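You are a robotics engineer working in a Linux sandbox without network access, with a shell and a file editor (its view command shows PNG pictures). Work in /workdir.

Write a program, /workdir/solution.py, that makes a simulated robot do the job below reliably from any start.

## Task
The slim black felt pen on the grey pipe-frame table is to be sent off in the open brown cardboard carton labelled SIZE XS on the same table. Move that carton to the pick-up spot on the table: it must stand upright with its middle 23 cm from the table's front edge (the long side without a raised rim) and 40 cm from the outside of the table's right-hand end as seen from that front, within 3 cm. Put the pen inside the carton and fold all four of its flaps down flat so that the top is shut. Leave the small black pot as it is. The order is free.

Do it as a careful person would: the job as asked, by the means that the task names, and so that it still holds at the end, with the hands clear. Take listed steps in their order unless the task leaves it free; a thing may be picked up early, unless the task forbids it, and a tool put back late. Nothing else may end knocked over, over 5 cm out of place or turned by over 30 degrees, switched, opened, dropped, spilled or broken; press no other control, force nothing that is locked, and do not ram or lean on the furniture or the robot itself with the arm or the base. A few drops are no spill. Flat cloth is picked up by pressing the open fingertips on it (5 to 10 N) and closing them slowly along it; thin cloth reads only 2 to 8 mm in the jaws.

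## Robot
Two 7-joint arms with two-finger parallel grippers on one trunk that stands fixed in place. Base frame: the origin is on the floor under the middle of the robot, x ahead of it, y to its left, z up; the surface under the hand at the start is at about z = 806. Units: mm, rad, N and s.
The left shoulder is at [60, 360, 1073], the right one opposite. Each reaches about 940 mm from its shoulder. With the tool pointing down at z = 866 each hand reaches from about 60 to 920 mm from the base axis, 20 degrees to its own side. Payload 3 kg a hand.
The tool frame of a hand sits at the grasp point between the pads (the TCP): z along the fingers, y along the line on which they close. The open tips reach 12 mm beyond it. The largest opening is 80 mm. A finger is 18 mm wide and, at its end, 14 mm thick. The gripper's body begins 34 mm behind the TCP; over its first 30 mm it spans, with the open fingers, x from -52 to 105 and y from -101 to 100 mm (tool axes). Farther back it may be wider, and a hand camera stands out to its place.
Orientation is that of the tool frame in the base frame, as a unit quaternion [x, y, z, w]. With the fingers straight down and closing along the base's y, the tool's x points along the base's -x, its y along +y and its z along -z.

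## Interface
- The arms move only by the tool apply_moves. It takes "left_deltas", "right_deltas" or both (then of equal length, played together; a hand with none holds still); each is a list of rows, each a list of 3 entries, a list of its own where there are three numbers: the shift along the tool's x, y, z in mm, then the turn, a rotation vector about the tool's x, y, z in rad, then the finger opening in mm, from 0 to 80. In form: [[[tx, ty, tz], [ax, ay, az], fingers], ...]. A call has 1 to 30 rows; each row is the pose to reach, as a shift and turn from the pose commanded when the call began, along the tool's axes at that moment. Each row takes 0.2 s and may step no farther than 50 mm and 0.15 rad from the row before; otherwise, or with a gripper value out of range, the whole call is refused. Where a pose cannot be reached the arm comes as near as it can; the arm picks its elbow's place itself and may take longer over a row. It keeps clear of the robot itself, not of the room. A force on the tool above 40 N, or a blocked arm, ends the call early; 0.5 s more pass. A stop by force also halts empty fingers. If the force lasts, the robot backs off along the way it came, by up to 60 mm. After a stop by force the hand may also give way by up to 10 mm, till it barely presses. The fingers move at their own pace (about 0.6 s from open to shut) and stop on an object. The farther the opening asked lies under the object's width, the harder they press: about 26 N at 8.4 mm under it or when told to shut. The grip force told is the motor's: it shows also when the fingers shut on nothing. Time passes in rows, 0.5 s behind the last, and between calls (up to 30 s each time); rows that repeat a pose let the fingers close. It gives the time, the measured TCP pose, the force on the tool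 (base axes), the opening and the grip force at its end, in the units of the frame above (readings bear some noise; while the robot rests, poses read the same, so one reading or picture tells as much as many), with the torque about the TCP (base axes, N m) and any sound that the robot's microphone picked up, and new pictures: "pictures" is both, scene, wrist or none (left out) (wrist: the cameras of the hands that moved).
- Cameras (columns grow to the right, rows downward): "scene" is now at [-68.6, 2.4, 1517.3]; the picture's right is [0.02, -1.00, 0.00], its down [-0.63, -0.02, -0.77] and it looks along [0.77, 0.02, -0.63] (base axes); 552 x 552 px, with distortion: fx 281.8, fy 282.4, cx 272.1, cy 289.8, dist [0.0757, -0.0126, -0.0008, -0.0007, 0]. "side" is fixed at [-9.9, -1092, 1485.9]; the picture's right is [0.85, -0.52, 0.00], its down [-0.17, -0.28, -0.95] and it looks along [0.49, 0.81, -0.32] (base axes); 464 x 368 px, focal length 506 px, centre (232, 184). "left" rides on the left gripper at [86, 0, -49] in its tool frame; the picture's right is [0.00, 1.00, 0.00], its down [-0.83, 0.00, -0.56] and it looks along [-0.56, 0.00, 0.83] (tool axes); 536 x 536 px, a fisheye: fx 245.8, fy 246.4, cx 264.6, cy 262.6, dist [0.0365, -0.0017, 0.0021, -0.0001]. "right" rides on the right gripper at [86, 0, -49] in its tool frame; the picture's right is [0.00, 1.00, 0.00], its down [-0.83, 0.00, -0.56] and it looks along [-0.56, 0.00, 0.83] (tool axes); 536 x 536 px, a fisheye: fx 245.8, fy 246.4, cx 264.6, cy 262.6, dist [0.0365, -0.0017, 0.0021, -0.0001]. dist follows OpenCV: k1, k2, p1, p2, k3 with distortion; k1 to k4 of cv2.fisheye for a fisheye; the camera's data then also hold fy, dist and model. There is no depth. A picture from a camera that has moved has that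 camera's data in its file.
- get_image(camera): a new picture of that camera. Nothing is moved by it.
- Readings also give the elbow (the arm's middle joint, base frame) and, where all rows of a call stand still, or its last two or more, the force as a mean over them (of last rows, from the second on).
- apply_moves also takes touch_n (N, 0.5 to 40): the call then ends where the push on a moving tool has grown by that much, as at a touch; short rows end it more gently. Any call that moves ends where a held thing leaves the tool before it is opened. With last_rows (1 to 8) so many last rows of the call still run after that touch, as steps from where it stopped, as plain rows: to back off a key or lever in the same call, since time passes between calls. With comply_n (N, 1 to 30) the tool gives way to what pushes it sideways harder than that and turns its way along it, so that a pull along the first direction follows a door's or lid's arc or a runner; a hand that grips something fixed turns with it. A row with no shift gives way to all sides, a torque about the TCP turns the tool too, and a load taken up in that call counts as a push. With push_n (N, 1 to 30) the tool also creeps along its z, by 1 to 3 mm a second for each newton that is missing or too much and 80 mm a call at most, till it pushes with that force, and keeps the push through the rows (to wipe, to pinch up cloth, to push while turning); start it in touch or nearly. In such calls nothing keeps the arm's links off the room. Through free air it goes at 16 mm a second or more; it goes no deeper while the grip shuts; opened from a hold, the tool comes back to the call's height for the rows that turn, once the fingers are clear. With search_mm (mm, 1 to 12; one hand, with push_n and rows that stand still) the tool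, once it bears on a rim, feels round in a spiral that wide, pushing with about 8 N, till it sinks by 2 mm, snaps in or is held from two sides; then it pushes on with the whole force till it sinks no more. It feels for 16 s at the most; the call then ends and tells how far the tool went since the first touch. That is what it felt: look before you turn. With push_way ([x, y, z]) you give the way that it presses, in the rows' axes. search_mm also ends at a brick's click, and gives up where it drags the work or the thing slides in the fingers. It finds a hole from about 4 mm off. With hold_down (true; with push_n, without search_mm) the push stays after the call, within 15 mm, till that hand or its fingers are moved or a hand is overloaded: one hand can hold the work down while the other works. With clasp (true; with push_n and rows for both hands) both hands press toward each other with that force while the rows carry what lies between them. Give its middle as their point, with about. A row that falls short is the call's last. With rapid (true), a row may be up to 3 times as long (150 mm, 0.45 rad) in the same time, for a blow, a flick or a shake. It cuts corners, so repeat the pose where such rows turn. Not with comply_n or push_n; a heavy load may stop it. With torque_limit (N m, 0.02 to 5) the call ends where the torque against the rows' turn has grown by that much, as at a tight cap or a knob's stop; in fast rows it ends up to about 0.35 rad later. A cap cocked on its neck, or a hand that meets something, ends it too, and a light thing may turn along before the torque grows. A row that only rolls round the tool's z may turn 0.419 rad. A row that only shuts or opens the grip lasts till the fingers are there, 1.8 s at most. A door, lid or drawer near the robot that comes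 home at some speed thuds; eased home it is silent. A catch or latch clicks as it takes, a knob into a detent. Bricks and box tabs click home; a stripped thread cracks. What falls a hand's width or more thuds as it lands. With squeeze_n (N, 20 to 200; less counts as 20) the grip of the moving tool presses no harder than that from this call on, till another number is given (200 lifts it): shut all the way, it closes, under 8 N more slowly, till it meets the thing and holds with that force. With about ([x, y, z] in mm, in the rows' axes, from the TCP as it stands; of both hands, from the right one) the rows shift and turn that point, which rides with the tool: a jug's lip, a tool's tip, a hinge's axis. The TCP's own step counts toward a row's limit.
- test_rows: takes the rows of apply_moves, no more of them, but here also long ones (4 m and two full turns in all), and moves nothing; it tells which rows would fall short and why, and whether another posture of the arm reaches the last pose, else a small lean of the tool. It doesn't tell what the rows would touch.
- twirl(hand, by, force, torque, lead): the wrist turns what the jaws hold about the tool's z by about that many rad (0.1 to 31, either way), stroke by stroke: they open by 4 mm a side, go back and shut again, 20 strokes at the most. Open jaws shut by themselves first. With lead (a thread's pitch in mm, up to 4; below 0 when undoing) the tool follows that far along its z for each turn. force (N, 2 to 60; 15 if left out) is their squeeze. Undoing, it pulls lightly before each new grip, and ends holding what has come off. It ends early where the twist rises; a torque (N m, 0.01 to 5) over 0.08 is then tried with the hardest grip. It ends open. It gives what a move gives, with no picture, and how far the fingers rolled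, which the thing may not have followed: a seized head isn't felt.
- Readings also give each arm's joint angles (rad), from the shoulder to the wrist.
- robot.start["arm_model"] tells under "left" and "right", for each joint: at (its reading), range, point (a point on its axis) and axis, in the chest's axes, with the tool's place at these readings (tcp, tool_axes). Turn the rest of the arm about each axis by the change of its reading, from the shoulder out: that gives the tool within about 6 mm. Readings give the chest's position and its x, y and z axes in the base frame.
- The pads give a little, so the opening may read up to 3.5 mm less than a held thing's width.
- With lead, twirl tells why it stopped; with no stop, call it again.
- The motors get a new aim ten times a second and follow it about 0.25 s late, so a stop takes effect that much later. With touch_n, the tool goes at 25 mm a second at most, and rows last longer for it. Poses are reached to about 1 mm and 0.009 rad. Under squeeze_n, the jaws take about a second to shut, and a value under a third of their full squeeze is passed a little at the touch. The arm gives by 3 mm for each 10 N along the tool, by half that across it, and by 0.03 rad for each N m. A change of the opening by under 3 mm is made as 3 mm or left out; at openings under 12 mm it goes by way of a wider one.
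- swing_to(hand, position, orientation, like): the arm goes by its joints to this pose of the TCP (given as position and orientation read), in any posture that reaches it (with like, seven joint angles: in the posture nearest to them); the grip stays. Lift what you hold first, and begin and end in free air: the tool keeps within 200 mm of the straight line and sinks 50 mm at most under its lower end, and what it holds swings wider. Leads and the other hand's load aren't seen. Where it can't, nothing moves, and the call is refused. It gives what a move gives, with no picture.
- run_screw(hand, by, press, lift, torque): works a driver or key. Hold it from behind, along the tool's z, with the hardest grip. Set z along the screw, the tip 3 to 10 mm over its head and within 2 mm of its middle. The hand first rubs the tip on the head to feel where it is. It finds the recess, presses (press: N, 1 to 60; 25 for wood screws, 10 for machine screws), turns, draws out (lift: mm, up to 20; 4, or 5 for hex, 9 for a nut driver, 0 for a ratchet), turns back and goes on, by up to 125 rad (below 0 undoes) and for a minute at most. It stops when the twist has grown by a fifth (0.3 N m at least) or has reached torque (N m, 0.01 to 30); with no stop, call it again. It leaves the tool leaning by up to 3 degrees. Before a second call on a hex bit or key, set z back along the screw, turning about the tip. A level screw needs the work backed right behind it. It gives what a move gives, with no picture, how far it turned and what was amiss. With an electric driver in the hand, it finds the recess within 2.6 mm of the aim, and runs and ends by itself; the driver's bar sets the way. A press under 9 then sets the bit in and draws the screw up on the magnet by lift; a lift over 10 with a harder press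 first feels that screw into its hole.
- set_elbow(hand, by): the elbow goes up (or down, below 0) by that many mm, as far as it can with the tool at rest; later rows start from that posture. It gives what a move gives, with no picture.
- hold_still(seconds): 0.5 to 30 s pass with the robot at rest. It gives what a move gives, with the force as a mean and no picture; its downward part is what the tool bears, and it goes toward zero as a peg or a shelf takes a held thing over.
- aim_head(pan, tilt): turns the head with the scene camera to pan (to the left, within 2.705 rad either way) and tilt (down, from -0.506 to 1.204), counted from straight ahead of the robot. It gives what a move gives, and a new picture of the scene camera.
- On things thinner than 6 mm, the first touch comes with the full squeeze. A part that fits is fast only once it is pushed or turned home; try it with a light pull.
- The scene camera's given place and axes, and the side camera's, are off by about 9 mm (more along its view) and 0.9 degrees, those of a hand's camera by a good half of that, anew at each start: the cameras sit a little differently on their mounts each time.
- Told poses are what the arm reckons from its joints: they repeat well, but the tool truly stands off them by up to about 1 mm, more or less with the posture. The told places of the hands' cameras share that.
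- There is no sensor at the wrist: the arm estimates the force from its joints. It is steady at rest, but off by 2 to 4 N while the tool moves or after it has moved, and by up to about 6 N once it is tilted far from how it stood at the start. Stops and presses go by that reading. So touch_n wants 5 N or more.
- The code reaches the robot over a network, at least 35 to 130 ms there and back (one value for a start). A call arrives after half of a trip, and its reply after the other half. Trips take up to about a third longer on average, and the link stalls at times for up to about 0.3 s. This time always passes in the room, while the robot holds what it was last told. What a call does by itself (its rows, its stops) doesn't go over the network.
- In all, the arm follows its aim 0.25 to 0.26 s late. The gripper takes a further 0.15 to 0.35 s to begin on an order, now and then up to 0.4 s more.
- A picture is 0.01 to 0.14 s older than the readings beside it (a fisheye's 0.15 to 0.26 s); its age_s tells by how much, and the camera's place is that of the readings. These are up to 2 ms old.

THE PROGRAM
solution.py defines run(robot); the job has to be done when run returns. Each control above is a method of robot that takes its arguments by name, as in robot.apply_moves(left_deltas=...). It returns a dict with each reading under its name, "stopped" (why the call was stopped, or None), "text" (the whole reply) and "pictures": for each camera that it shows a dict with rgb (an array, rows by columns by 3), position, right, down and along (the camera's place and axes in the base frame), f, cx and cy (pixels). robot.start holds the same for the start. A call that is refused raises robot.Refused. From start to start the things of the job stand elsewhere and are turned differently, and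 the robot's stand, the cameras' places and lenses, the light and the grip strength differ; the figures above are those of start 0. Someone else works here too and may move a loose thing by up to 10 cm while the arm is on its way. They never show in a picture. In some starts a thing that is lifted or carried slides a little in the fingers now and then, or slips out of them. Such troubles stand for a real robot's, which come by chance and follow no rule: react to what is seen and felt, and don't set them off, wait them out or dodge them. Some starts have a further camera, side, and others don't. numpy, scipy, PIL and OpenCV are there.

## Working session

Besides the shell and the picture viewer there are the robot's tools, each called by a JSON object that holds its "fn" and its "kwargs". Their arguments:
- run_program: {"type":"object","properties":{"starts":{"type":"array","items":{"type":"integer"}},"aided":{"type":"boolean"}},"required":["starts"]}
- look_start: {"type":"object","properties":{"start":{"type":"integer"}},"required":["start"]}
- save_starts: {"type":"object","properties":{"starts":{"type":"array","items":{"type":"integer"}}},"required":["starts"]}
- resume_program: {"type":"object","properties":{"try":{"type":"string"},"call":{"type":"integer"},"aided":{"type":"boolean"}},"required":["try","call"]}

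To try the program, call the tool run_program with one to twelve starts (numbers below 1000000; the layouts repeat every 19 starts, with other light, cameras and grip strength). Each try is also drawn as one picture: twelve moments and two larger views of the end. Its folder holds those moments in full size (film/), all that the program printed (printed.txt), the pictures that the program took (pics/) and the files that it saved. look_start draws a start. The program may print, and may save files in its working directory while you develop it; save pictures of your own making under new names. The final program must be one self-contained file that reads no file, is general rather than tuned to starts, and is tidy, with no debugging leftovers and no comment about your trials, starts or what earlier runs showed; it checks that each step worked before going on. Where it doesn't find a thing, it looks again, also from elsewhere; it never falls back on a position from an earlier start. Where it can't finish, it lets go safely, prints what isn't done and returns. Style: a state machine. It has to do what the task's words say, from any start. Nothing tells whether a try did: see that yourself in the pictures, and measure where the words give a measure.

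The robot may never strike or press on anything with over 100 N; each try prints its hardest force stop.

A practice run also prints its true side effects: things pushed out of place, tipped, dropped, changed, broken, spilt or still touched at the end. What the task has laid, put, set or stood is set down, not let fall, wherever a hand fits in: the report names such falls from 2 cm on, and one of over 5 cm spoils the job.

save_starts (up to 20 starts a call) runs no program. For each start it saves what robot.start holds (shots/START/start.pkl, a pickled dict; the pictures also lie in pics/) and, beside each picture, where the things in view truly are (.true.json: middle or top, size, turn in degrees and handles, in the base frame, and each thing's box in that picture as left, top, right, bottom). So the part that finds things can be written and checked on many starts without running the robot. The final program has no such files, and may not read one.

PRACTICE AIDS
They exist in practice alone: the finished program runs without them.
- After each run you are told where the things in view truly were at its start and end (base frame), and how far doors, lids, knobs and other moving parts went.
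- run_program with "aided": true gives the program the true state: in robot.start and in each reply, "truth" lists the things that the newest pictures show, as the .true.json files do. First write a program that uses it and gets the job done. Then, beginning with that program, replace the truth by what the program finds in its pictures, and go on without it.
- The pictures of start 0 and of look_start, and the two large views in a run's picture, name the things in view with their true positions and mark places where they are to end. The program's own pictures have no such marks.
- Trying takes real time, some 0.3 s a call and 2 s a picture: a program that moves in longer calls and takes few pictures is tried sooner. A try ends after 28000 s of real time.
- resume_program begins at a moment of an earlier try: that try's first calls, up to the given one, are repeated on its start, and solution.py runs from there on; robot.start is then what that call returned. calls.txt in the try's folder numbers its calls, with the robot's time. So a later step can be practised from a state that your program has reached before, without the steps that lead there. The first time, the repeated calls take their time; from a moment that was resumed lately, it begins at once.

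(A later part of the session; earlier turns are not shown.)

{"fn": "run_program", "kwargs": {"starts": [5,13,4,18,12], "aided": true}}

```text
start 5: the program ran to its end; ended at 166 s after 192 calls; force stops 0; side effects: none; picture: runs/023_start5/film.png
truly, at the start (base frame, mm): packing carton middle [554.0, -236.0, 913.0], turned -90.0 degrees; pipe table top [580.0, -220.0, 806.0], turned -90.0 degrees; slim felt pen middle [426.0, 532.0, 813.0], turned 40.0 degrees; left flap middle [554.0, -22.0, 1003.0], turned to 198.1 degrees (shut 0.0, open 112.0); right flap middle [554.0, -450.0, 1003.0], turned to 198.1 degrees (shut 0.0, open 112.0); front flap middle [407.0, -236.0, 1076.0], turned to 114.0 degrees (shut 0.0, open 112.0); back flap middle [701.0, -236.0, 1076.0], turned to 114.0 degrees (shut 0.0, open 112.0)
truly, at the end (base frame, mm): packing carton middle [585.0, -2.0, 913.0], turned -90.0 degrees; pipe table top [580.0, -220.0, 806.0], turned -90.0 degrees; slim felt pen middle [446.0, 509.0, 813.0], turned 40.0 degrees; left flap middle [585.0, 212.0, 1002.0], turned to 198.2 degrees (shut 0.0, open 112.0); right flap middle [585.0, -216.0, 1002.0], turned to 198.2 degrees (shut 0.0, open 112.0); front flap middle [438.0, -2.0, 1076.0], turned to 114.1 degrees (shut 0.0, open 112.0); back flap middle [732.0, -2.0, 1076.0], turned to 114.1 degrees (shut 0.0, open 112.0)
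truly, parts that move: left flap turns from 0 (shut) to 112 (open) degrees: 198.1 at the start, 198.1 to 198.2 on the way, 198.2 at the end; right flap turns from 0 (shut) to 112 (open) degrees: 198.1 at the start, 198.1 to 198.2 on the way, 198.2 at the end; front flap turns from 0 (shut) to 112 (open) degrees: 114 at the start, 114 to 114.1 on the way, 114.1 at the end; back flap turns from 0 (shut) to 112 (open) degrees: 114 at the start, 114 to 114.1 on the way, 114.1 at the end
 way there; nothing moved.
Looking again, as a call was refused: it found no way there; nothing moved.
Looking again, as a call was refused: it found no way there; nothing moved.
Looking again, as a call was refused: it found no way there; nothing moved.
Looking again, as a call was refused: it found no way there; nothing moved.
Looking again, as a call was refused: it found no way there; nothing moved.
Looking again, as a call was refused: it found no way there; nothing moved.
Looking again, as a call was refused: it found no way there; nothing moved.
Looking again, as a call was refused: it found no way there; nothing moved.
Looking again, as a call was refused: it found no way there; nothing moved.
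Looking again, as a call was refused: it found no way there; nothing moved.
Looking again, as a call was refused: it found no way there; nothing moved.
Looking again, as a call was refused: it found no way there; nothing moved.
Looking again, as a call was refused: it found no way there; nothing moved.
Looking again, as a call was refused: it found no way there; nothing moved.
Looking again, as a call was refused: it found no way there; nothing moved.
Looking again, as a call was refused: it found no way there; nothing moved.
Looking again, as a call was refused: it found no way there; nothing moved.
Looking again, as a call was refused: it found no way there; nothing moved.
Looking again, as a call was refused: it found no way there; nothing moved.
Looking again, as a call was refused: it found no way there; nothing moved.
Looking again, as a call was refused: it found no way there; nothing moved.
Looking again, as a call was refused: it found no way there; nothing moved.
Looking again, as a call was refused: it found no way there; nothing moved.
Looking again, as a call was refused: it found no way there; nothing moved.
Looking again, as a call was refused: it found no way there; nothing moved.
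Looking again, as a call was refused: it found no way there; nothing moved.
Looking again, as a call was refused: it found no way there; nothing moved.
Looking again, as a call was refused: it found no way there; nothing moved.
Looking again, as a call was refused: it found no way there; nothing moved.
Looking again, as a call was refused: it found no way there; nothing moved.
Not done: the pen is not in the carton; the left flap is not shut; the right flap is not shut; the back flap is not shut; the front flap is not shut; the carton is 98 mm from the pick-up spot.

start 13: the program ran to its end; ended at 276 s after 124 calls; force stops 0; side effects: none; picture: runs/023_start13/film.png
truly, at the start (base frame, mm): packing carton middle [499.0, -203.0, 913.0], turned -90.0 degrees; pipe table top [580.0, -170.0, 806.0], turned -90.0 degrees; slim felt pen middle [526.0, 526.0, 813.0], turned -68.0 degrees; left flap middle [499.0, 11.0, 1003.0], turned to 198.1 degrees (shut 0.0, open 112.0); right flap middle [499.0, -417.0, 1003.0], turned to 198.1 degrees (shut 0.0, open 112.0); front flap middle [351.0, -203.0, 1075.0], turned to 115.7 degrees (shut 0.0, open 112.0); back flap middle [645.0, -203.0, 1076.0], turned to 113.9 degrees (shut 0.0, open 112.0)
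truly, at the end (base frame, mm): packing carton middle [579.0, -49.0, 913.0], turned -90.0 degrees; slim felt pen middle [591.0, -11.0, 819.0], turned 0.0 degrees; left flap middle [580.0, 50.0, 1019.0], turned to -0.0 degrees (shut 0.0, open 112.0); right flap middle [579.0, -149.0, 1019.0], turned to -0.0 degrees (shut 0.0, open 112.0); front flap middle [518.0, -49.0, 1023.0], turned to -0.0 degrees (shut 0.0, open 112.0); back flap middle [640.0, -50.0, 1023.0], turned to -0.0 degrees (shut 0.0, open 112.0)
truly, parts that move: left flap turns from 0 (shut) to 112 (open) degrees: 198.1 at the start, -0 to 198.3 on the way, -0 at the end; right flap turns from 0 (shut) to 112 (open) degrees: 198.1 at the start, -0 to 198.4 on the way, -0 at the end; front flap turns from 0 (shut) to 112 (open) degrees: 115.7 at the start, -0 to 116.1 on the way, -0 at the end; back flap turns from 0 (shut) to 112 (open) degrees: 113.9 at the start, -0 to 114.2 on the way, -0 at the end
Done: the shut carton with the pen stands 1 mm from the pick-up spot.

start 4: the program ran to its end; ended at 270 s after 121 calls; force stops 0; side effects: none; picture: runs/023_start4/film.png
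truly, at the start (base frame, mm): packing carton middle [578.0, -180.0, 913.0], turned -90.0 degrees; pipe table top [630.0, -220.0, 806.0], turned -90.0 degrees; slim felt pen middle [642.0, 395.0, 813.0], turned 38.0 degrees; left flap middle [578.0, 34.0, 1003.0], turned to 198.1 degrees (shut 0.0, open 112.0); right flap middle [578.0, -394.0, 1003.0], turned to 198.1 degrees (shut 0.0, open 112.0); front flap middle [431.0, -180.0, 1076.0], turned to 114.0 degrees (shut 0.0, open 112.0); back flap middle [725.0, -180.0, 1076.0], turned to 114.0 degrees (shut 0.0, open 112.0)
truly, at the end (base frame, mm): packing carton middle [629.0, -101.0, 913.0], turned -90.0 degrees; slim felt pen middle [641.0, -64.0, 819.0], turned 0.0 degrees; left flap middle [629.0, -2.0, 1019.0], turned to -0.0 degrees (shut 0.0, open 112.0); right flap middle [628.0, -201.0, 1019.0], turned to -0.0 degrees (shut 0.0, open 112.0); front flap middle [568.0, -101.0, 1023.0], turned to -0.0 degrees (shut 0.0, open 112.0); back flap middle [690.0, -101.0, 1023.0], turned to -0.0 degrees (shut 0.0, open 112.0)
truly, parts that move: left flap turns from 0 (shut) to 112 (open) degrees: 198.1 at the start, -0 to 198.4 on the way, -0 at the end; right flap turns from 0 (shut) to 112 (open) degrees: 198.1 at the start, -0 to 198.5 on the way, -0 at the end; front flap turns from 0 (shut) to 112 (open) degrees: 114 at the start, -0 to 123.7 on the way, -0 at the end; back flap turns from 0 (shut) to 112 (open) degrees: 114 at the start, -0 to 114.4 on the way, -0 at the end
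Done: the shut carton with the pen stands 3 mm from the pick-up spot.

start 18: the program ran to its end; ended at 290 s after 124 calls; force stops 0; side effects: none; picture: runs/023_start18/film.png
truly, at the start (base frame, mm): packing carton middle [643.0, -135.0, 913.0], turned -90.0 degrees; pipe table top [630.0, -170.0, 806.0], turned -90.0 degrees; slim felt pen middle [508.0, 531.0, 813.0], turned 57.0 degrees; left flap middle [643.0, 79.0, 1003.0], turned to 198.1 degrees (shut 0.0, open 112.0); right flap middle [643.0, -349.0, 1003.0], turned to 198.1 degrees (shut 0.0, open 112.0); front flap middle [496.0, -135.0, 1076.0], turned to 114.0 degrees (shut 0.0, open 112.0); back flap middle [790.0, -135.0, 1076.0], turned to 114.0 degrees (shut 0.0, open 112.0)
truly, at the end (base frame, mm): packing carton middle [629.0, -48.0, 913.0], turned -90.0 degrees; slim felt pen middle [643.0, -10.0, 819.0], turned 1.0 degrees; right flap middle [630.0, -148.0, 1019.0], turned to -0.0 degrees (shut 0.0, open 112.0); front flap middle [568.0, -48.0, 1023.0], turned to -0.0 degrees (shut 0.0, open 112.0); back flap middle [690.0, -48.0, 1023.0], turned to -0.0 degrees (shut 0.0, open 112.0)
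truly, parts that move: left flap turns from 0 (shut) to 112 (open) degrees: 198.1 at the start, -0 to 198.4 on the way, -0 at the end; right flap turns from 0 (shut) to 112 (open) degrees: 198.1 at the start, -0 to 198.5 on the way, -0 at the end; front flap turns from 0 (shut) to 112 (open) degrees: 114 at the start, -0 to 117.3 on the way, -0 at the end; back flap turns from 0 (shut) to 112 (open) degrees: 114 at the start, -0 to 114.4 on the way, -0 at the end
Done: the shut carton with the pen stands 2 mm from the pick-up spot.

start 12: the program ran to its end; ended at 461 s after 181 calls; force stops 0; side effects: none; picture: runs/023_start12/film.png
truly, at the start (base frame, mm): packing carton middle [701.0, -252.0, 913.0], turned -90.0 degrees; slim felt pen middle [469.0, 339.0, 813.0], turned 96.0 degrees; left flap middle [701.0, -38.0, 1003.0], turned to 198.1 degrees (shut 0.0, open 112.0); right flap middle [701.0, -466.0, 1003.0], turned to 198.1 degrees (shut 0.0, open 112.0); front flap middle [554.0, -252.0, 1076.0], turned to 114.0 degrees (shut 0.0, open 112.0); back flap middle [848.0, -252.0, 1076.0], turned to 114.0 degrees (shut 0.0, open 112.0)
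truly, at the end (base frame, mm): packing carton middle [632.0, -50.0, 913.0], turned -90.0 degrees; slim felt pen middle [643.0, -12.0, 819.0], turned 0.0 degrees; left flap middle [631.0, 50.0, 1019.0], turned to -0.0 degrees (shut 0.0, open 112.0); right flap middle [632.0, -149.0, 1019.0], turned to -0.0 degrees (shut 0.0, open 112.0); front flap middle [571.0, -50.0, 1023.0], turned to -0.0 degrees (shut 0.0, open 112.0); back flap middle [693.0, -50.0, 1023.0], turned to -0.0 degrees (shut 0.0, open 112.0)
truly, parts that move: left flap turns from 0 (shut) to 112 (open) degrees: 198.1 at the start, -0 to 198.1 on the way, -0 at the end; right flap turns from 0 (shut) to 112 (open) degrees: 198.1 at the start, -0 to 198.6 on the way, -0 at the end; front flap turns from 0 (shut) to 112 (open) degrees: 114 at the start, -0 to 118.8 on the way, -0 at the end; back flap turns from 0 (shut) to 112 (open) degrees: 114 at the start, -0 to 114.4 on the way, -0 at the end
Looking again, as the pen did not get over the carton.
Looking again, as the pen was not laid clear of the carton.
Looking again, as the pen was not laid clear of the carton.
Looking again, as the pen was not laid clear of the carton.
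Looking again, as the pen was not laid clear of the carton.
Done: the shut carton with the pen stands 2 mm from the pick-up spot.
```

```bash
cd /workdir; sed -n 14,60p runs/023_start5/log.txt | cut -c1-290; echo; sed -n 26,44p runs/023_start5/calls.txt; head -5 runs/023_start5/printed.txt
```

```text
move_carton -> survey
   t=34.7 True  left [ 479.4  329.9 1288.3] err [-0.6 -0.1 -1.7] F [0.7, -0.3, -1.2] w 80.0 q [ 0.2 -0.4 -0.1  1.9 -0.   1.6  0.1] right [ 480.1 -329.4 1290.7] err [0.1 0.6 0.7] F [-0.1, -1.9, -1.6] w 80.0 q [ 0.1 -0.4 -0.   1.9 -0.   1.6  0.1]
   look Carton(pose=array([583.1,  -2.7,   0.2]), angles=array([197.9, 197.5, 114.5, 115.2])) [0.68, 0.81] [ 350.  -501.3    0.1]
survey -> choose
   pen Pen(centre=array([421.7, 531.7, 812.5]), yaw=np.float64(-139.4009983527756))
choose -> reach_pen
   t=41.8 True  left [ 408.6  504.2 1165.3] err [ 0.3 -0.2  0.3] F [2.1, 0.1, -0.6] w 80.0 q [ 0.5 -0.9 -0.6  2.5 -0.7  1.3 -2.3]
   t=44.3 True  left [407.4 504.5 951.6] err [-0.9  0.1  0.1] F [-0.3, 0.3, 0.0] w 80.0 q [ 0.5 -0.7 -1.   2.8 -1.   0.7 -2.1]
   pen Pen(centre=array([428.5, 533.3, 812.5]), yaw=np.float64(-139.90666249792443))
   t=49.0 True  left [421.  497.2 866.6] err [-0.3 -1.3  0.1] F [0.2, 0.0, 0.0] w 80.0 q [ 0.9 -0.2 -1.5  2.8 -1.1  0.3 -2. ]
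   pen Pen(centre=array([429.1, 532.3, 812.5]), yaw=np.float64(-139.4118325930106))
reach_pen -> pick_pen
   t=53.0 True  left [436.5 501.1 821.3] err [-0.1  0.6 -0.2] F [1.8, 0.7, -0.2] w 80.0 q [ 1.6 -0.3 -2.2  2.7 -1.4  0.3 -1.7]
   t=54.9 True  left [436.5 500.8 821.1] err [ 0.  -0.3 -0.2] F [2.0, 0.9, 0.2] w 12.7 q [ 1.6 -0.3 -2.2  2.7 -1.4  0.3 -1.7]
pick_pen -> carry_pen
   t=61.6 True  left [594.7 397.6 927.7] err [ 0.8  0.3 -0.3] F [0.3, -0.3, -1.5] w 12.7 q [ 1.1  0.6 -1.2  2.1  0.5  1.  -1.2]
   t=65.2 True  left [ 592.8  398.2 1077.7] err [-1.1  0.9  0.7] F [0.7, 0.2, -2.0] w 12.7 q [ 1.2  0.6 -1.6  1.9  0.5  1.5 -0.5]
   moved False
carry_pen -> place_pen
   t=66.6 True  left [ 592.8  397.7 1164.3] err [ 0.  -0.5 -0.7] F [0.3, -1.0, -1.1] w 12.7 q [ 1.2  0.6 -1.6  1.7  0.5  1.7 -0.4]
   t=68.1 True  left [ 480.5  329.1 1289.4] err [ 0.5 -0.9 -0.6] F [1.3, -0.6, 1.4] w 12.7 q [ 1.9  0.8 -2.3  1.9  0.6  1.8 -0.5] right [ 480.3 -329.3 1290.2] err [0.3 0.7 0.2] F [0.8, -0.4, -1.2] w 80.0 q [ 0.1 -0.4 -0.   1.9 -0.   1.6  0.1]
   t=69.0 True  left [ 480.6  329.9 1290.6] err [ 0.6 -0.1  0.6] F [0.7, -1.7, 1.0] w 12.7 q [ 1.9  0.8 -2.3  1.9  0.6  1.8 -0.5] right [ 479.3 -330.4 1289.9] err [-0.7 -0.4 -0.1] F [0.1, -0.8, -1.3] w 80.0 q [ 0.1 -0.4 -0.   1.9 -0.   1.6  0.1]
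   t=69.8 True  left [ 479.3  329.8 1289.6] err [-0.7 -0.2 -0.4] F [0.1, -1.7, 2.2] w 12.7 q [ 1.9  0.8 -2.3  1.9  0.6  1.8 -0.5] right [ 480.3 -330.4 1290.2] err [ 0.3 -0.4  0.2] F [-0.7, -2.0, -0.8] w 80.0 q [ 0.1 -0.4 -0.   1.9 -0.   1.6  0.1]
   t=70.6 True  left [ 480.8  330.2 1289.9] err [ 0.8  0.2 -0.1] F [-0.3, -1.0, 1.5] w 12.7 q [ 1.9  0.8 -2.3  1.9  0.6  1.8 -0.5] right [ 480.4 -330.1 1289. ] err [ 0.4 -0.1 -1. ] F [0.4, -2.2, -1.0] w 80.0 q [ 0.1 -0.4 -0.   1.9 -0.   1.6  0.1]
   t=71.5 True  left [ 479.8  329.5 1290.2] err [-0.2 -0.5  0.2] F [0.1, -1.2, 1.2] w 12.7 q [ 1.9  0.8 -2.3  1.9  0.6  1.8 -0.5] right [ 479.1 -330.  1290.7] err [-0.9  0.   0.7] F [0.1, -1.8, -0.2] w 80.0 q [ 0.1 -0.4 -0.   1.9 -0.   1.6  0.1]
   t=72.4 True  left [ 479.4  329.9 1290.3] err [-0.6 -0.1  0.3] F [-0.6, -1.0, 1.4] w 12.7 q [ 1.9  0.8 -2.3  1.9  0.6  1.8 -0.5] right [ 480.4 -330.1 1289.6] err [ 0.4 -0.1 -0.4] F [-0.6, -1.6, -0.5] w 80.0 q [ 0.1 -0.4 -0.   1.9 -0.   1.6  0.1]
   t=73.2 True  left [ 479.7  330.9 1290.2] err [-0.3  0.9  0.2] F [-0.6, -1.2, 0.5] w 12.7 q [ 1.9  0.8 -2.3  1.9  0.6  1.8 -0.5] right [ 480.4 -330.1 1290.9] err [ 0.4 -0.1  0.9] F [-0.4, -1.2, -0.9] w 80.0 q [ 0.1 -0.4 -0.   1.9 -0.   1.6  0.1]
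   t=74.0 True  left [ 480.1  329.8 1289.2] err [ 0.1 -0.2 -0.8] F [-0.4, -1.4, 0.6] w 12.7 q [ 1.9  0.8 -2.3  1.9  0.6  1.8 -0.5] right [ 480.1 -330.  1289.7] err [ 0.1  0.  -0.3] F [1.2, -1.3, -0.5] w 80.0 q [ 0.1 -0.4 -0.   1.9 -0.   1.6  0.1]
   t=74.9 True  left [ 480.3  329.7 1290.1] err [ 0.3 -0.3  0.1] F [-0.2, -1.5, 0.5] w 12.7 q [ 1.9  0.8 -2.3  1.9  0.6  1.8 -0.5] right [ 479.8 -329.6 1289.8] err [-0.2  0.4 -0.2] F [0.3, -0.7, -0.8] w 80.0 q [ 0.1 -0.4 -0.   1.9 -0.   1.6  0.1]
   t=75.7 True  left [ 480.3  329.5 1290. ] err [ 0.3 -0.5  0. ] F [-0.3, -1.5, 0.4] w 12.7 q [ 1.9  0.8 -2.3  1.9  0.6  1.8 -0.5] right [ 479.7 -329.6 1289.6] err [-0.3  0.4 -0.4] F [1.2, -1.7, -0.4] w 80.0 q [ 0.1 -0.4 -0.   1.9 -0.   1.6  0.1]
   t=76.5 True  left [ 480.3  330.7 1290.1] err [0.3 0.7 0.1] F [0.1, -1.6, 0.3] w 12.7 q [ 1.9  0.8 -2.3  1.9  0.6  1.8 -0.5] right [ 479.9 -330.7 1290.3] err [-0.1 -0.7  0.3] F [-0.2, -1.4, -0.8] w 80.0 q [ 0.1 -0.4 -0.   1.9 -0.   1.6  0.1]
   t=77.4 True  left [ 479.2  329.6 1289.9] err [-0.8 -0.4 -0.1] F [0.8, -1.1, 0.2] w 12.7 q [ 1.9  0.8 -2.3  1.9  0.6  1.8 -0.5] right [ 480.1 -330.  1290. ] err [0.1 0.  0. ] F [0.0, -2.2, -1.3] w 80.0 q [ 0.1 -0.4 -0.   1.9 -0.   1.6  0.1]
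   t=78.2 True  left [ 480.5  330.3 1290.9] err [0.5 0.3 0.9] F [-1.1, -1.2, 0.3] w 12.7 q [ 1.9  0.8 -2.3  1.9  0.6  1.8 -0.5] right [ 479.7 -330.1 1290.1] err [-0.3 -0.1  0.1] F [0.1, -1.6, -0.5] w 80.0 q [ 0.1 -0.4 -0.   1.9 -0.   1.6  0.1]
   t=79.0 True  left [ 479.7  330.3 1289.5] err [-0.3  0.3 -0.5] F [-1.1, -0.5, 0.1] w 12.7 q [ 1.9  0.8 -2.3  1.9  0.6  1.8 -0.5] right [ 480.2 -329.5 1290.1] err [0.2 0.5 0.1] F [0.0, -2.4, -1.5] w 80.0 q [ 0.1 -0.4 -0.   1.9 -0.   1.6  0.1]
   t=79.8 True  left [ 479.3  329.4 1289.4] err [-0.7 -0.6 -0.6] F [-1.1, -0.3, 0.5] w 12.7 q [ 1.9  0.8 -2.3  1.9  0.6  1.8 -0.5] right [ 479.9 -330.6 1290.3] err [-0.1 -0.6  0.3] F [0.8, -2.4, -1.2] w 80.0 q [ 0.1 -0.4 -0.   1.9 -0.   1.6  0.1]
   t=80.7 True  left [ 480.4  330.5 1290.6] err [0.4 0.5 0.6] F [-1.3, 0.1, 0.0] w 12.7 q [ 1.9  0.8 -2.3  1.9  0.6  1.8 -0.5] right [ 479.7 -329.9 1289.9] err [-0.3  0.1 -0.1] F [0.8, -2.5, -1.4] w 80.0 q [ 0.1 -0.4 -0.   1.9 -0.   1.6  0.1]
   t=81.5 True  left [ 480.3  329.4 1290.5] err [ 0.3 -0.6  0.5] F [-2.0, 0.1, 0.1] w 12.7 q [ 1.9  0.8 -2.3  1.9  0.6  1.8 -0.5] right [ 479.9 -329.8 1290.1] err [-0.1  0.2  0.1] F [-0.5, -2.0, -0.7] w 80.0 q [ 0.1 -0.4 -0.   1.9 -0.   1.6  0.1]
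   t=82.3 True  left [ 480.5  330.7 1289.2] err [ 0.5  0.7 -0.8] F [-1.7, 0.0, 0.2] w 12.7 q [ 1.9  0.8 -2.3  1.9  0.6  1.8 -0.5] right [ 481.2 -329.7 1289.8] err [ 1.2  0.3 -0.2] F [0.6, -1.9, -1.0] w 80.0 q [ 0.1 -0.4 -0.   1.9 -0.   1.6  0.1]
   t=83.2 True  left [ 479.4  329.4 1290.3] err [-0.6 -0.6  0.3] F [-1.0, -0.7, 0.1] w 12.7 q [ 1.9  0.8 -2.3  1.9  0.6  1.8 -0.5] right [ 479.7 -330.6 1289.3] err [-0.3 -0.6 -0.7] F [0.4, -2.1, -1.0] w 80.0 q [ 0.1 -0.4 -0.   1.9 -0.   1.6  0.1]
   t=84.0 True  left [ 480.5  330.6 1290.3] err [0.5 0.6 0.3] F [-1.0, -1.4, 0.3] w 12.7 q [ 1.9  0.8 -2.3  1.9  0.6  1.8 -0.5] right [ 480.  -329.6 1290.8] err [0.  0.4 0.8] F [-0.1, -1.9, -1.2] w 80.0 q [ 0.1 -0.4 -0.   1.9 -0.   1.6  0.1]
   t=84.8 True  left [ 479.3  329.7 1290.1] err [-0.7 -0.3  0.1] F [0.4, -1.3, -0.1] w 12.7 q [ 1.9  0.8 -2.3  1.9  0.6  1.8 -0.5] right [ 479.8 -330.4 1289.7] err [-0.2 -0.4 -0.3] F [-0.2, -1.5, -0.6] w 80.0 q [ 0.1 -0.4 -0.   1.9 -0.   1.6  0.1]
   t=85.8 True  left [ 480.4  329.4 1290.3] err [ 0.4 -0.6  0.3] F [0.1, -1.7, 0.6] w 12.7 q [ 1.9  0.8 -2.3  1.9  0.6  1.8 -0.5] right [ 480.2 -330.1 1289.9] err [ 0.2 -0.1 -0.1] F [1.2, -1.0, -0.9] w 80.0 q [ 0.1 -0.4 -0.   1.9 -0.   1.6  0.1]
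   t=86.7 True  left [ 480.6  330.6 1289.2] err [ 0.6  0.6 -0.8] F [0.5, -1.9, 0.4] w 12.7 q [ 1.9  0.8 -2.3  1.9  0.6  1.8 -0.5] right [ 480.3 -330.  1289.6] err [ 0.3  0.  -0.4] F [1.5, -1.1, -0.8] w 80.0 q [ 0.1 -0.4 -0.   1.9 -0.   1.6  0.1]
   t=87.5 True  left [ 479.3  329.9 1290.1] err [-0.7 -0.1  0.1] F [0.9, -1.9, 0.4] w 12.7 q [ 1.9  0.8 -2.3  1.9  0.6  1.8 -0.5] right [ 479.4 -329.3 1290.8] err [-0.6  0.7  0.8] F [-0.1, -2.0, -0.1] w 80.0 q [ 0.1 -0.4 -0.   1.9 -0.   1.6  0.1]
   t=88.3 True  left [ 480.2  329.7 1290. ] err [ 0.2 -0.3  0. ] F [0.6, -1.9, -0.1] w 12.7 q [ 1.9  0.8 -2.3  1.9  0.6  1.8 -0.5] right [ 479.7 -330.2 1290. ] err [-0.3 -0.2  0. ] F [-0.3, -1.7, -1.3] w 80.0 q [ 0.1 -0.4 -0.   1.9 -0.   1.6  0.1]
   t=89.2 True  left [ 480.   330.2 1290.1] err [0.  0.2 0.1] F [0.4, -1.4, -0.1] w 12.7 q [ 1.9  0.8 -2.3  1.9  0.6  1.8 -0.5] right [ 480.7 -330.3 1290. ] err [ 0.7 -0.3  0. ] F [0.1, -2.1, -1.2] w 80.0 q [ 0.1 -0.4 -0.   1.9 -0.   1.6  0.1]
   t=90.0 True  left [ 480.2  330.1 1290.1] err [0.2 0.1 0.1] F [0.5, -1.4, -0.1] w 12.7 q [ 1.9  0.8 -2.3  1.9  0.6  1.8 -0.5] right [ 479.6 -329.2 1289.9] err [-0.4  0.8 -0.1] F [0.6, -1.8, 0.1] w 80.0 q [ 0.1 -0.4 -0.   1.9 -0.   1.6  0.1]

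26 61.6 s apply_moves
27 65.2 s apply_moves
28 65.3 s get_image
29 66.6 s apply_moves
30 68.1 s apply_moves
31 69.0 s apply_moves
32 69.8 s apply_moves
33 70.6 s apply_moves
34 71.5 s apply_moves
35 72.4 s apply_moves
36 73.2 s apply_moves
37 74.0 s apply_moves
38 74.9 s apply_moves
39 75.7 s apply_moves
40 76.5 s apply_moves
41 77.4 s apply_moves
42 78.2 s apply_moves
43 79.0 s apply_moves
44 79.8 s apply_moves
Looking again, as a call was refused: it found no way there; nothing moved.
Looking again, as a call was refused: it found no way there; nothing moved.
Looking again, as a call was refused: it found no way there; nothing moved.
Looking again, as a call was refused: it found no way there; nothing moved.
Looking again, as a call was refused: it found no way there; nothing moved.
```

```bash
cd /workdir; grep -v "^   t=.*True\|survey -> choose\|moved False" runs/023_start12/log.txt | cut -c1-215 | sed -n 12,95p | grep -v "^   look"
```

```text
move_carton -> survey
choose -> move_carton
move_carton -> survey
   pen Pen(centre=array([501.7, 300.1, 812.5]), yaw=np.float64(111.45753218309504))
choose -> reach_pen
   pen Pen(centre=array([497.8, 298.6, 812.5]), yaw=np.float64(111.15540729236834))
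   pen Pen(centre=array([495. , 299.8, 812.5]), yaw=np.float64(111.42454625907364))
reach_pen -> pick_pen
pick_pen -> carry_pen
carry_pen -> place_pen
   moved True
place_pen -> survey
choose -> lay_pen_clear
   t=166.7 False stopped in row 13 (left hand): the force on the tool changed by as much as was asked; the  left [575.8 399.8 827.8] err [ 0.2 -0.7 12.3] F [1.2, 0.1, 1.1] w 11.8 q [-0.2  0.3  0.1  2.3  0.5  0.4  1.
   t=168.3 False stopped in row 5 (left hand): the force on the tool changed by as much as was asked; the c left [576.1 399.9 827.8] err [ 0.3  0.1 12.3] F [1.3, 0.4, 1.5] w 11.8 q [-0.2  0.3  0.1  2.3  0.5  0.4  1.
lay_pen_clear -> survey
choose -> lay_pen_clear
   t=203.0 False stopped in row 12 (left hand): the force on the tool changed by as much as was asked; the  left [577.9 399.9 827.7] err [ 0.5 -0.2 12.2] F [0.6, -0.6, 1.5] w 11.8 q [-0.1  0.3  0.1  2.3  0.5  0.4  1
   t=204.7 False stopped in row 6 (left hand): the force on the tool changed by as much as was asked; the c left [578.4 400.1 827.7] err [ 0.5  0.2 12.2] F [0.1, 0.4, 2.2] w 11.8 q [-0.1  0.3  0.1  2.3  0.5  0.4  1.
lay_pen_clear -> survey
choose -> lay_pen_clear
   t=239.2 False stopped in row 11 (left hand): the force on the tool changed by as much as was asked; the  left [577.  399.1 827.9] err [ 0.3  0.4 12.4] F [-0.3, 0.3, 0.8] w 11.8 q [-0.1  0.3  0.   2.3  0.5  0.4  1
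   t=240.9 False stopped in row 6 (left hand): the force on the tool changed by as much as was asked; the c left [577.4 398.9 827.9] err [ 0.4 -0.2 12.4] F [-0.1, 0.6, 0.1] w 11.8 q [-0.1  0.3  0.   2.3  0.5  0.4  1
lay_pen_clear -> survey
choose -> lay_pen_clear
   t=275.6 False stopped in row 13 (left hand): the force on the tool changed by as much as was asked; the  left [578.8 424.1 827.6] err [-0.2 -0.5 12.1] F [0.3, 0.2, -0.3] w 11.8 q [-0.1  0.4 -0.   2.3  0.5  0.5  1
   t=277.3 False stopped in row 5 (left hand): the force on the tool changed by as much as was asked; the c left [579.2 424.2 827.6] err [ 0.4  0.1 12.1] F [1.3, 0.8, -0.3] w 11.8 q [-0.1  0.4 -0.   2.3  0.5  0.5  1
lay_pen_clear -> survey
   t=283.1 False stopped in row 12 (left hand): the held thing left the tool; the commanded pose is now the left [ 514.5  363.1 1246.7] err [ 34.5  33.1 -43.3] F [-0.1, 1.7, 0.8] w 0.0 q [ 0.  -0.3 -0.1  1.9  0.1  1
choose -> move_carton
move_carton -> survey
   pen Pen(centre=array([495.6, 340.4, 812.5]), yaw=np.float64(-135.86255746435697))
choose -> reach_pen
   pen Pen(centre=array([495.6, 345.2, 812.5]), yaw=np.float64(-136.32192736794863))
   pen Pen(centre=array([494.8, 344. , 812.5]), yaw=np.float64(-135.78427067991345))
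reach_pen -> pick_pen
pick_pen -> carry_pen
carry_pen -> place_pen
   t=360.7 False stopped in row 16 (left hand): the force on the tool changed by as much as was asked; the  left [645.1 -14.  829.2] err [0.3 0.3 7.7] F [1.2, 0.5, 2.0] w 12.2 q [0.5 0.9 0.  1.4 0.1 1.1 0.5]
   pen Pen(centre=array([647.3, -10.2, 818.5]), yaw=np.float64(-179.75564658289494))
place_pen -> survey
choose -> fold_flap
   t=387.4 False stopped in row 11 (left hand): the force on the tool changed by as much as was asked; the  left [ 632.2   20.1 1032.7] err [0.6 0.  6.7] F [-3.4, 0.2, 2.3] w 0.0 q [ 1.2  0.5 -0.9  1.6  0.4  1.2 -1.
fold_flap -> survey
choose -> fold_flap
   t=415.3 False stopped in row 11 (right hand): the force on the tool changed by as much as was asked; the right [ 633.9 -126.5 1033.3] err [-0.2 -0.1  7.3] F [0.0, 0.3, -0.3] w 0.0 q [ 0.7  0.3 -0.4  1.8  0.1  1.1
fold_flap -> survey
choose -> fold_flap
   t=438.4 False stopped in row 9 (right hand): the force on the tool changed by as much as was asked; the  right [ 670.8  -50.2 1037.7] err [-0.2 -0.1  9.7] F [1.1, -1.0, -0.2] w 0.0 q [ 0.3  0.5  0.2  1.5 -0.1  1.
fold_flap -> survey
choose -> fold_flap
   t=456.7 False stopped in row 8 (right hand): the force on the tool changed by as much as was asked; the  right [ 597.7  -51.2 1037.6] err [ 0.1 -0.3  9.6] F [0.4, -0.2, 0.6] w 0.0 q [ 0.1  0.3  0.5  1.8 -0.1  1.1
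fold_flap -> survey
choose -> None
```

```bash
cd /workdir && cat build.sh && wc -l src/*.py && cat src/d_hands.py
```

```text
#!/bin/bash
# concatenates the parts; with an argument, appends that development hook
cat src/a_head.py <(printf '\n\n') src/b_see.py src/c_pen.py src/d_hands.py src/e_job.py $1 | cat -s | python3 -c "
import sys,re
s=sys.stdin.read()
s=re.sub(r'\n\n(?=(def |class |@dataclass|# -----------------------------------------------------------))','\n\n\n',s)
s=re.sub(r'(# -{20,} [^\n]*)\n\n\n(?=def |class |@)',r'\1\n\n',s)
s=re.sub(r'(\n    [^\n]*\n)\n(?=[A-Z_]+ = )',r'\1\n\n',s)
sys.stdout.write(s)" > solution.py
python3 -c "import ast;ast.parse(open('solution.py').read())" && wc -l solution.py
  176 src/a_head.py
  304 src/b_see.py
   82 src/c_pen.py
  190 src/d_hands.py
  298 src/e_job.py
 1050 total
# ---------------------------------------------------------------- the hands

DOWN = np.diag([-1.0, 1.0, -1.0])
SHOULDER = np.array([60.0, 360.0])
PARK = np.array([480.0, 330.0, 1290.0])
PARK_POSTURE = np.array([0.07, -0.39, 0.0, 1.92, 0.0, 1.62, 0.07])
OVER_FLAPS = 1165.0
OPEN, FINGER_TIP = 80.0, 12.0


@dataclass(frozen=True)
class Pose:
    """A tool pose, with the finger opening wanted on the way there (None: as before)."""
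    place: np.ndarray
    axes: np.ndarray
    opening: float = None

    def at_height(self, height):
        return replace(self, place=np.array([self.place[0], self.place[1], height]))

    def raised(self, rise):
        return self.at_height(self.place[2] + rise)

    def turn_to(self, other):
        return Rotation.from_matrix(self.axes.T @ other.axes).as_rotvec()


def carton_pose(pose, place, axes, opening=None):
    """A tool pose that is given in the frame of a carton standing at `pose`."""
    return Pose(to_base(pose, place), turn("z", pose[2]) @ axes, opening)


class Arms:
    """Moves the hands through waypoints and keeps the latest readings."""

    def __init__(self, robot):
        self.robot, self.reading = robot, robot.start
        self.opening = dict.fromkeys(SIDE, OPEN)

    def pose(self, hand):
        return Pose(np.array(self.reading[hand + "_position"], float),
                    Rotation.from_quat(self.reading[hand + "_orientation"]).as_matrix())

    def holds_pen(self, hand):
        return self.opening[hand] == 0 and PEN_RADIUS < self.reading[hand + "_width"] < 4 * PEN_RADIUS

    def move(self, step=40.0, touch=None, **paths):
        """True if all hands got to the end. With `touch`, they stop at a push of that many newtons."""
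        stages = [tuple(self.pose(hand) for hand in paths)] + list(zip(*paths.values()))
        poses = {hand: [] for hand in paths}
        opening = dict(self.opening)
        for starts, ends in zip(stages, stages[1:]):
            count = max(max(np.linalg.norm(b.place - a.place) / step, np.linalg.norm(a.turn_to(b)) / 0.12)
                        for a, b in zip(starts, ends))
            for hand, a, b in zip(paths, starts, ends):
                if b.opening is not None:
                    opening[hand] = float(b.opening)
                poses[hand] += [Pose(a.place + share * (b.place - a.place),
                                     a.axes @ Rotation.from_rotvec(share * a.turn_to(b)).as_matrix(), opening[hand])
                                for share in np.linspace(0, 1, int(count) + 2)[1:]]
        total = len(next(iter(poses.values())))
        return all(self.send({hand: poses[hand][first:first + 30] for hand in paths}, touch)
                   for first in range(0, total, 30))

    def send(self, poses, touch):
        call = {"touch_n": touch} if touch else {}
        for hand, path in poses.items():
            now = self.pose(hand)
            call[hand + "_deltas"] = [[((pose.place - now.place) @ now.axes).tolist(), now.turn_to(pose).tolist(),
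                                       pose.opening] for pose in path]
            self.opening[hand] = path[-1].opening
        self.reading = self.robot.apply_moves(**call)
        return not self.reading["stopped"] and all(
            np.linalg.norm(self.pose(hand).place - path[-1].place) < 12 for hand, path in poses.items())

    def grip(self, hand, opening, rise=0.0):
        self.move(**{hand: [replace(self.pose(hand).raised(rise), opening=opening)] * 2})

    def feel_down(self, hand, height, touch=6):
        """Lower the hand gently, at most to that height. Gives the height where it touched, or None."""
        self.move(step=1.5, touch=touch, **{hand: [self.pose(hand).at_height(height)]})
        return self.pose(hand).place[2] if self.reading["stopped"] else None

    def withdraw(self, place=PARK):
        """Both hands go straight up over the flaps, and then to a place on their own side."""
        low = {hand: self.pose(hand) for hand in SIDE if self.pose(hand).place[2] < OVER_FLAPS - 10}
        if low:
            self.move(step=30, **{hand: [pose.at_height(OVER_FLAPS)] for hand, pose in low.items()})
        self.move(**{hand: [Pose(place * [1, side, 1], DOWN, None if self.holds_pen(hand) else OPEN)]
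                     for hand, side in SIDE.items()})

    def park(self):
        self.withdraw()
        for hand, side in SIDE.items():
            if np.abs(self.reading[hand + "_joint angles"] - PARK_POSTURE).max() > 0.3:
                self.reading = self.robot.swing_to(hand=hand, position=(PARK * [1, side, 1]).tolist(),
                                                   orientation=[0, 1, 0, 0], like=PARK_POSTURE.tolist())


# ---------------------------------------------------------------- grasping the pen

# The hand leans so that its camera stays clear of the carton's front wall when the pen lies level.
PEN_LEAN = turn("y", 13) @ DOWN
GRASP_HEIGHT = 15.5


def obstacles(table, carton, pot):
    """Points on the upper edges of everything that stands on the table."""
    edges = table_outline(10)[0]
    points = [to_base(table, edges[edges[:, 2] > 0]), to_base(carton.pose, carton.outline(10)[0])]
    if pot is not None:
        ring = np.radians(np.arange(0, 360, 20))
        points.append(pot + np.c_[POT_RADIUS * np.cos(ring), POT_RADIUS * np.sin(ring), 0 * ring + POT_HEIGHT / 2])
    return np.concatenate(points)


def clearance(pose, points):
    """The least gap between the points and a hand that comes straight down to that pose."""
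    rises = np.arange(0.0, 351.0, 50.0)[:, None, None] * UP
    x, y, z = np.moveaxis((points - pose.place - rises) @ pose.axes, -1, 0)
    fingers, body = (-9, 9, pose.opening / 2 + 16, FINGER_TIP), (-52, 35, 101, -34)
    camera, wrist = (35, 105, 28, -40), (-70, 70, 70, -115)
    return min(np.max([back - x, x - front, np.abs(y) - side, z - end], 0).min()
               for back, front, side, end in (fingers, body, camera, wrist))


def plan_grasp(pen, points, axes_now):
    """A pose with the pen between the fingers and the hand clear of the points, or None."""
    yaws = [yaw for yaw in pen.yaw % 180 + np.array([-180, 0]) if abs(yaw) < 150]
    choices = []
    for yaw, along, across in grid(yaws, [0, -15, 15, -28, 28], [0, -12, 12, -22, 22, -29, 29]):
        place = pen.centre + turn("z", yaw) @ [along, across, GRASP_HEIGHT - PEN_RADIUS]
        pose = Pose(place, turn("z", yaw) @ PEN_LEAN, OPEN)
        gap = clearance(pose, points)
        twist = Rotation.from_matrix(axes_now.T @ pose.axes).magnitude()
        if gap > 4:
            choices.append((min(gap, 22) - 0.3 * abs(along) - 0.25 * abs(across) - 2 * twist, pose))
    return max(choices, key=lambda choice: choice[0])[1] if choices else None


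# ---------------------------------------------------------------- moving the carton and its flaps

CLASP_HEIGHT = CARTON_HEIGHT - 18
CLASP_REACH = 755.0


def at_end_wall(hand, pose, spread, height, wall=None):
    """The open fingers at an end wall of the carton: the hand's own, unless `wall` is the other side.

    They lean so as to bear on the wall's top edge with their sides.
    """
    side = SIDE[hand]
    lean = -10 if spread < HALF_LENGTH else 10
    axes = turn("x", lean * side) @ turn("z", -90 * side) @ DOWN
    return carton_pose(pose, [0, (wall or side) * spread, height], axes, OPEN)


@dataclass(frozen=True)
class Fold:
    """How a hand folds a flap: its fingers hook behind the free edge and follow it round the hinge."""
    flap: Flap
    hand: str
    yaw: float
    lean_range: tuple
    opening: float = 0.0
    sideways: float = 0.0

    def hook(self, pose, angle, away=0.0, back=0.0):
        flap = self.flap
        lean = np.clip(angle - 100, *self.lean_range)
        axes = Rotation.from_rotvec(lean * flap.axis, degrees=True).as_matrix() @ turn("z", self.yaw) @ DOWN
        slant = angle - 90 - lean
        finger_angle = angle - max(slant, 0)
        behind = 9 * np.cos(np.radians(min(slant, 0))) + 2 + away
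        tip = (flap.hinge + flap.length * flap.direction(angle) + [0, self.sideways, 0]
               - 22 * flap.direction(finger_angle) + behind * flap.direction(finger_angle + 90))
        if self.opening:
            tip -= (self.opening / 2 + 7) * np.sign(axes[:, 1] @ flap.outward) * axes[:, 1]
        return carton_pose(pose, tip - (FINGER_TIP + back) * axes[:, 2], axes, self.opening)

    def press(self, pose):
        """Where the shut fingers touch the flap when it lies flat."""
        place = self.flap.hinge + 85 * self.flap.direction(0) + (FINGER_TIP + 1) * UP
        return carton_pose(pose, place, turn("z", self.yaw) @ DOWN, 0.0)


FOLDS = (Fold(FLAPS[0], "left", -90, (5, 60)), Fold(FLAPS[1], "right", 90, (5, 60)),
         Fold(FLAPS[2], "right", 90, (-10, -10), OPEN, -110), Fold(FLAPS[3], "right", 0, (0, 25)))
```

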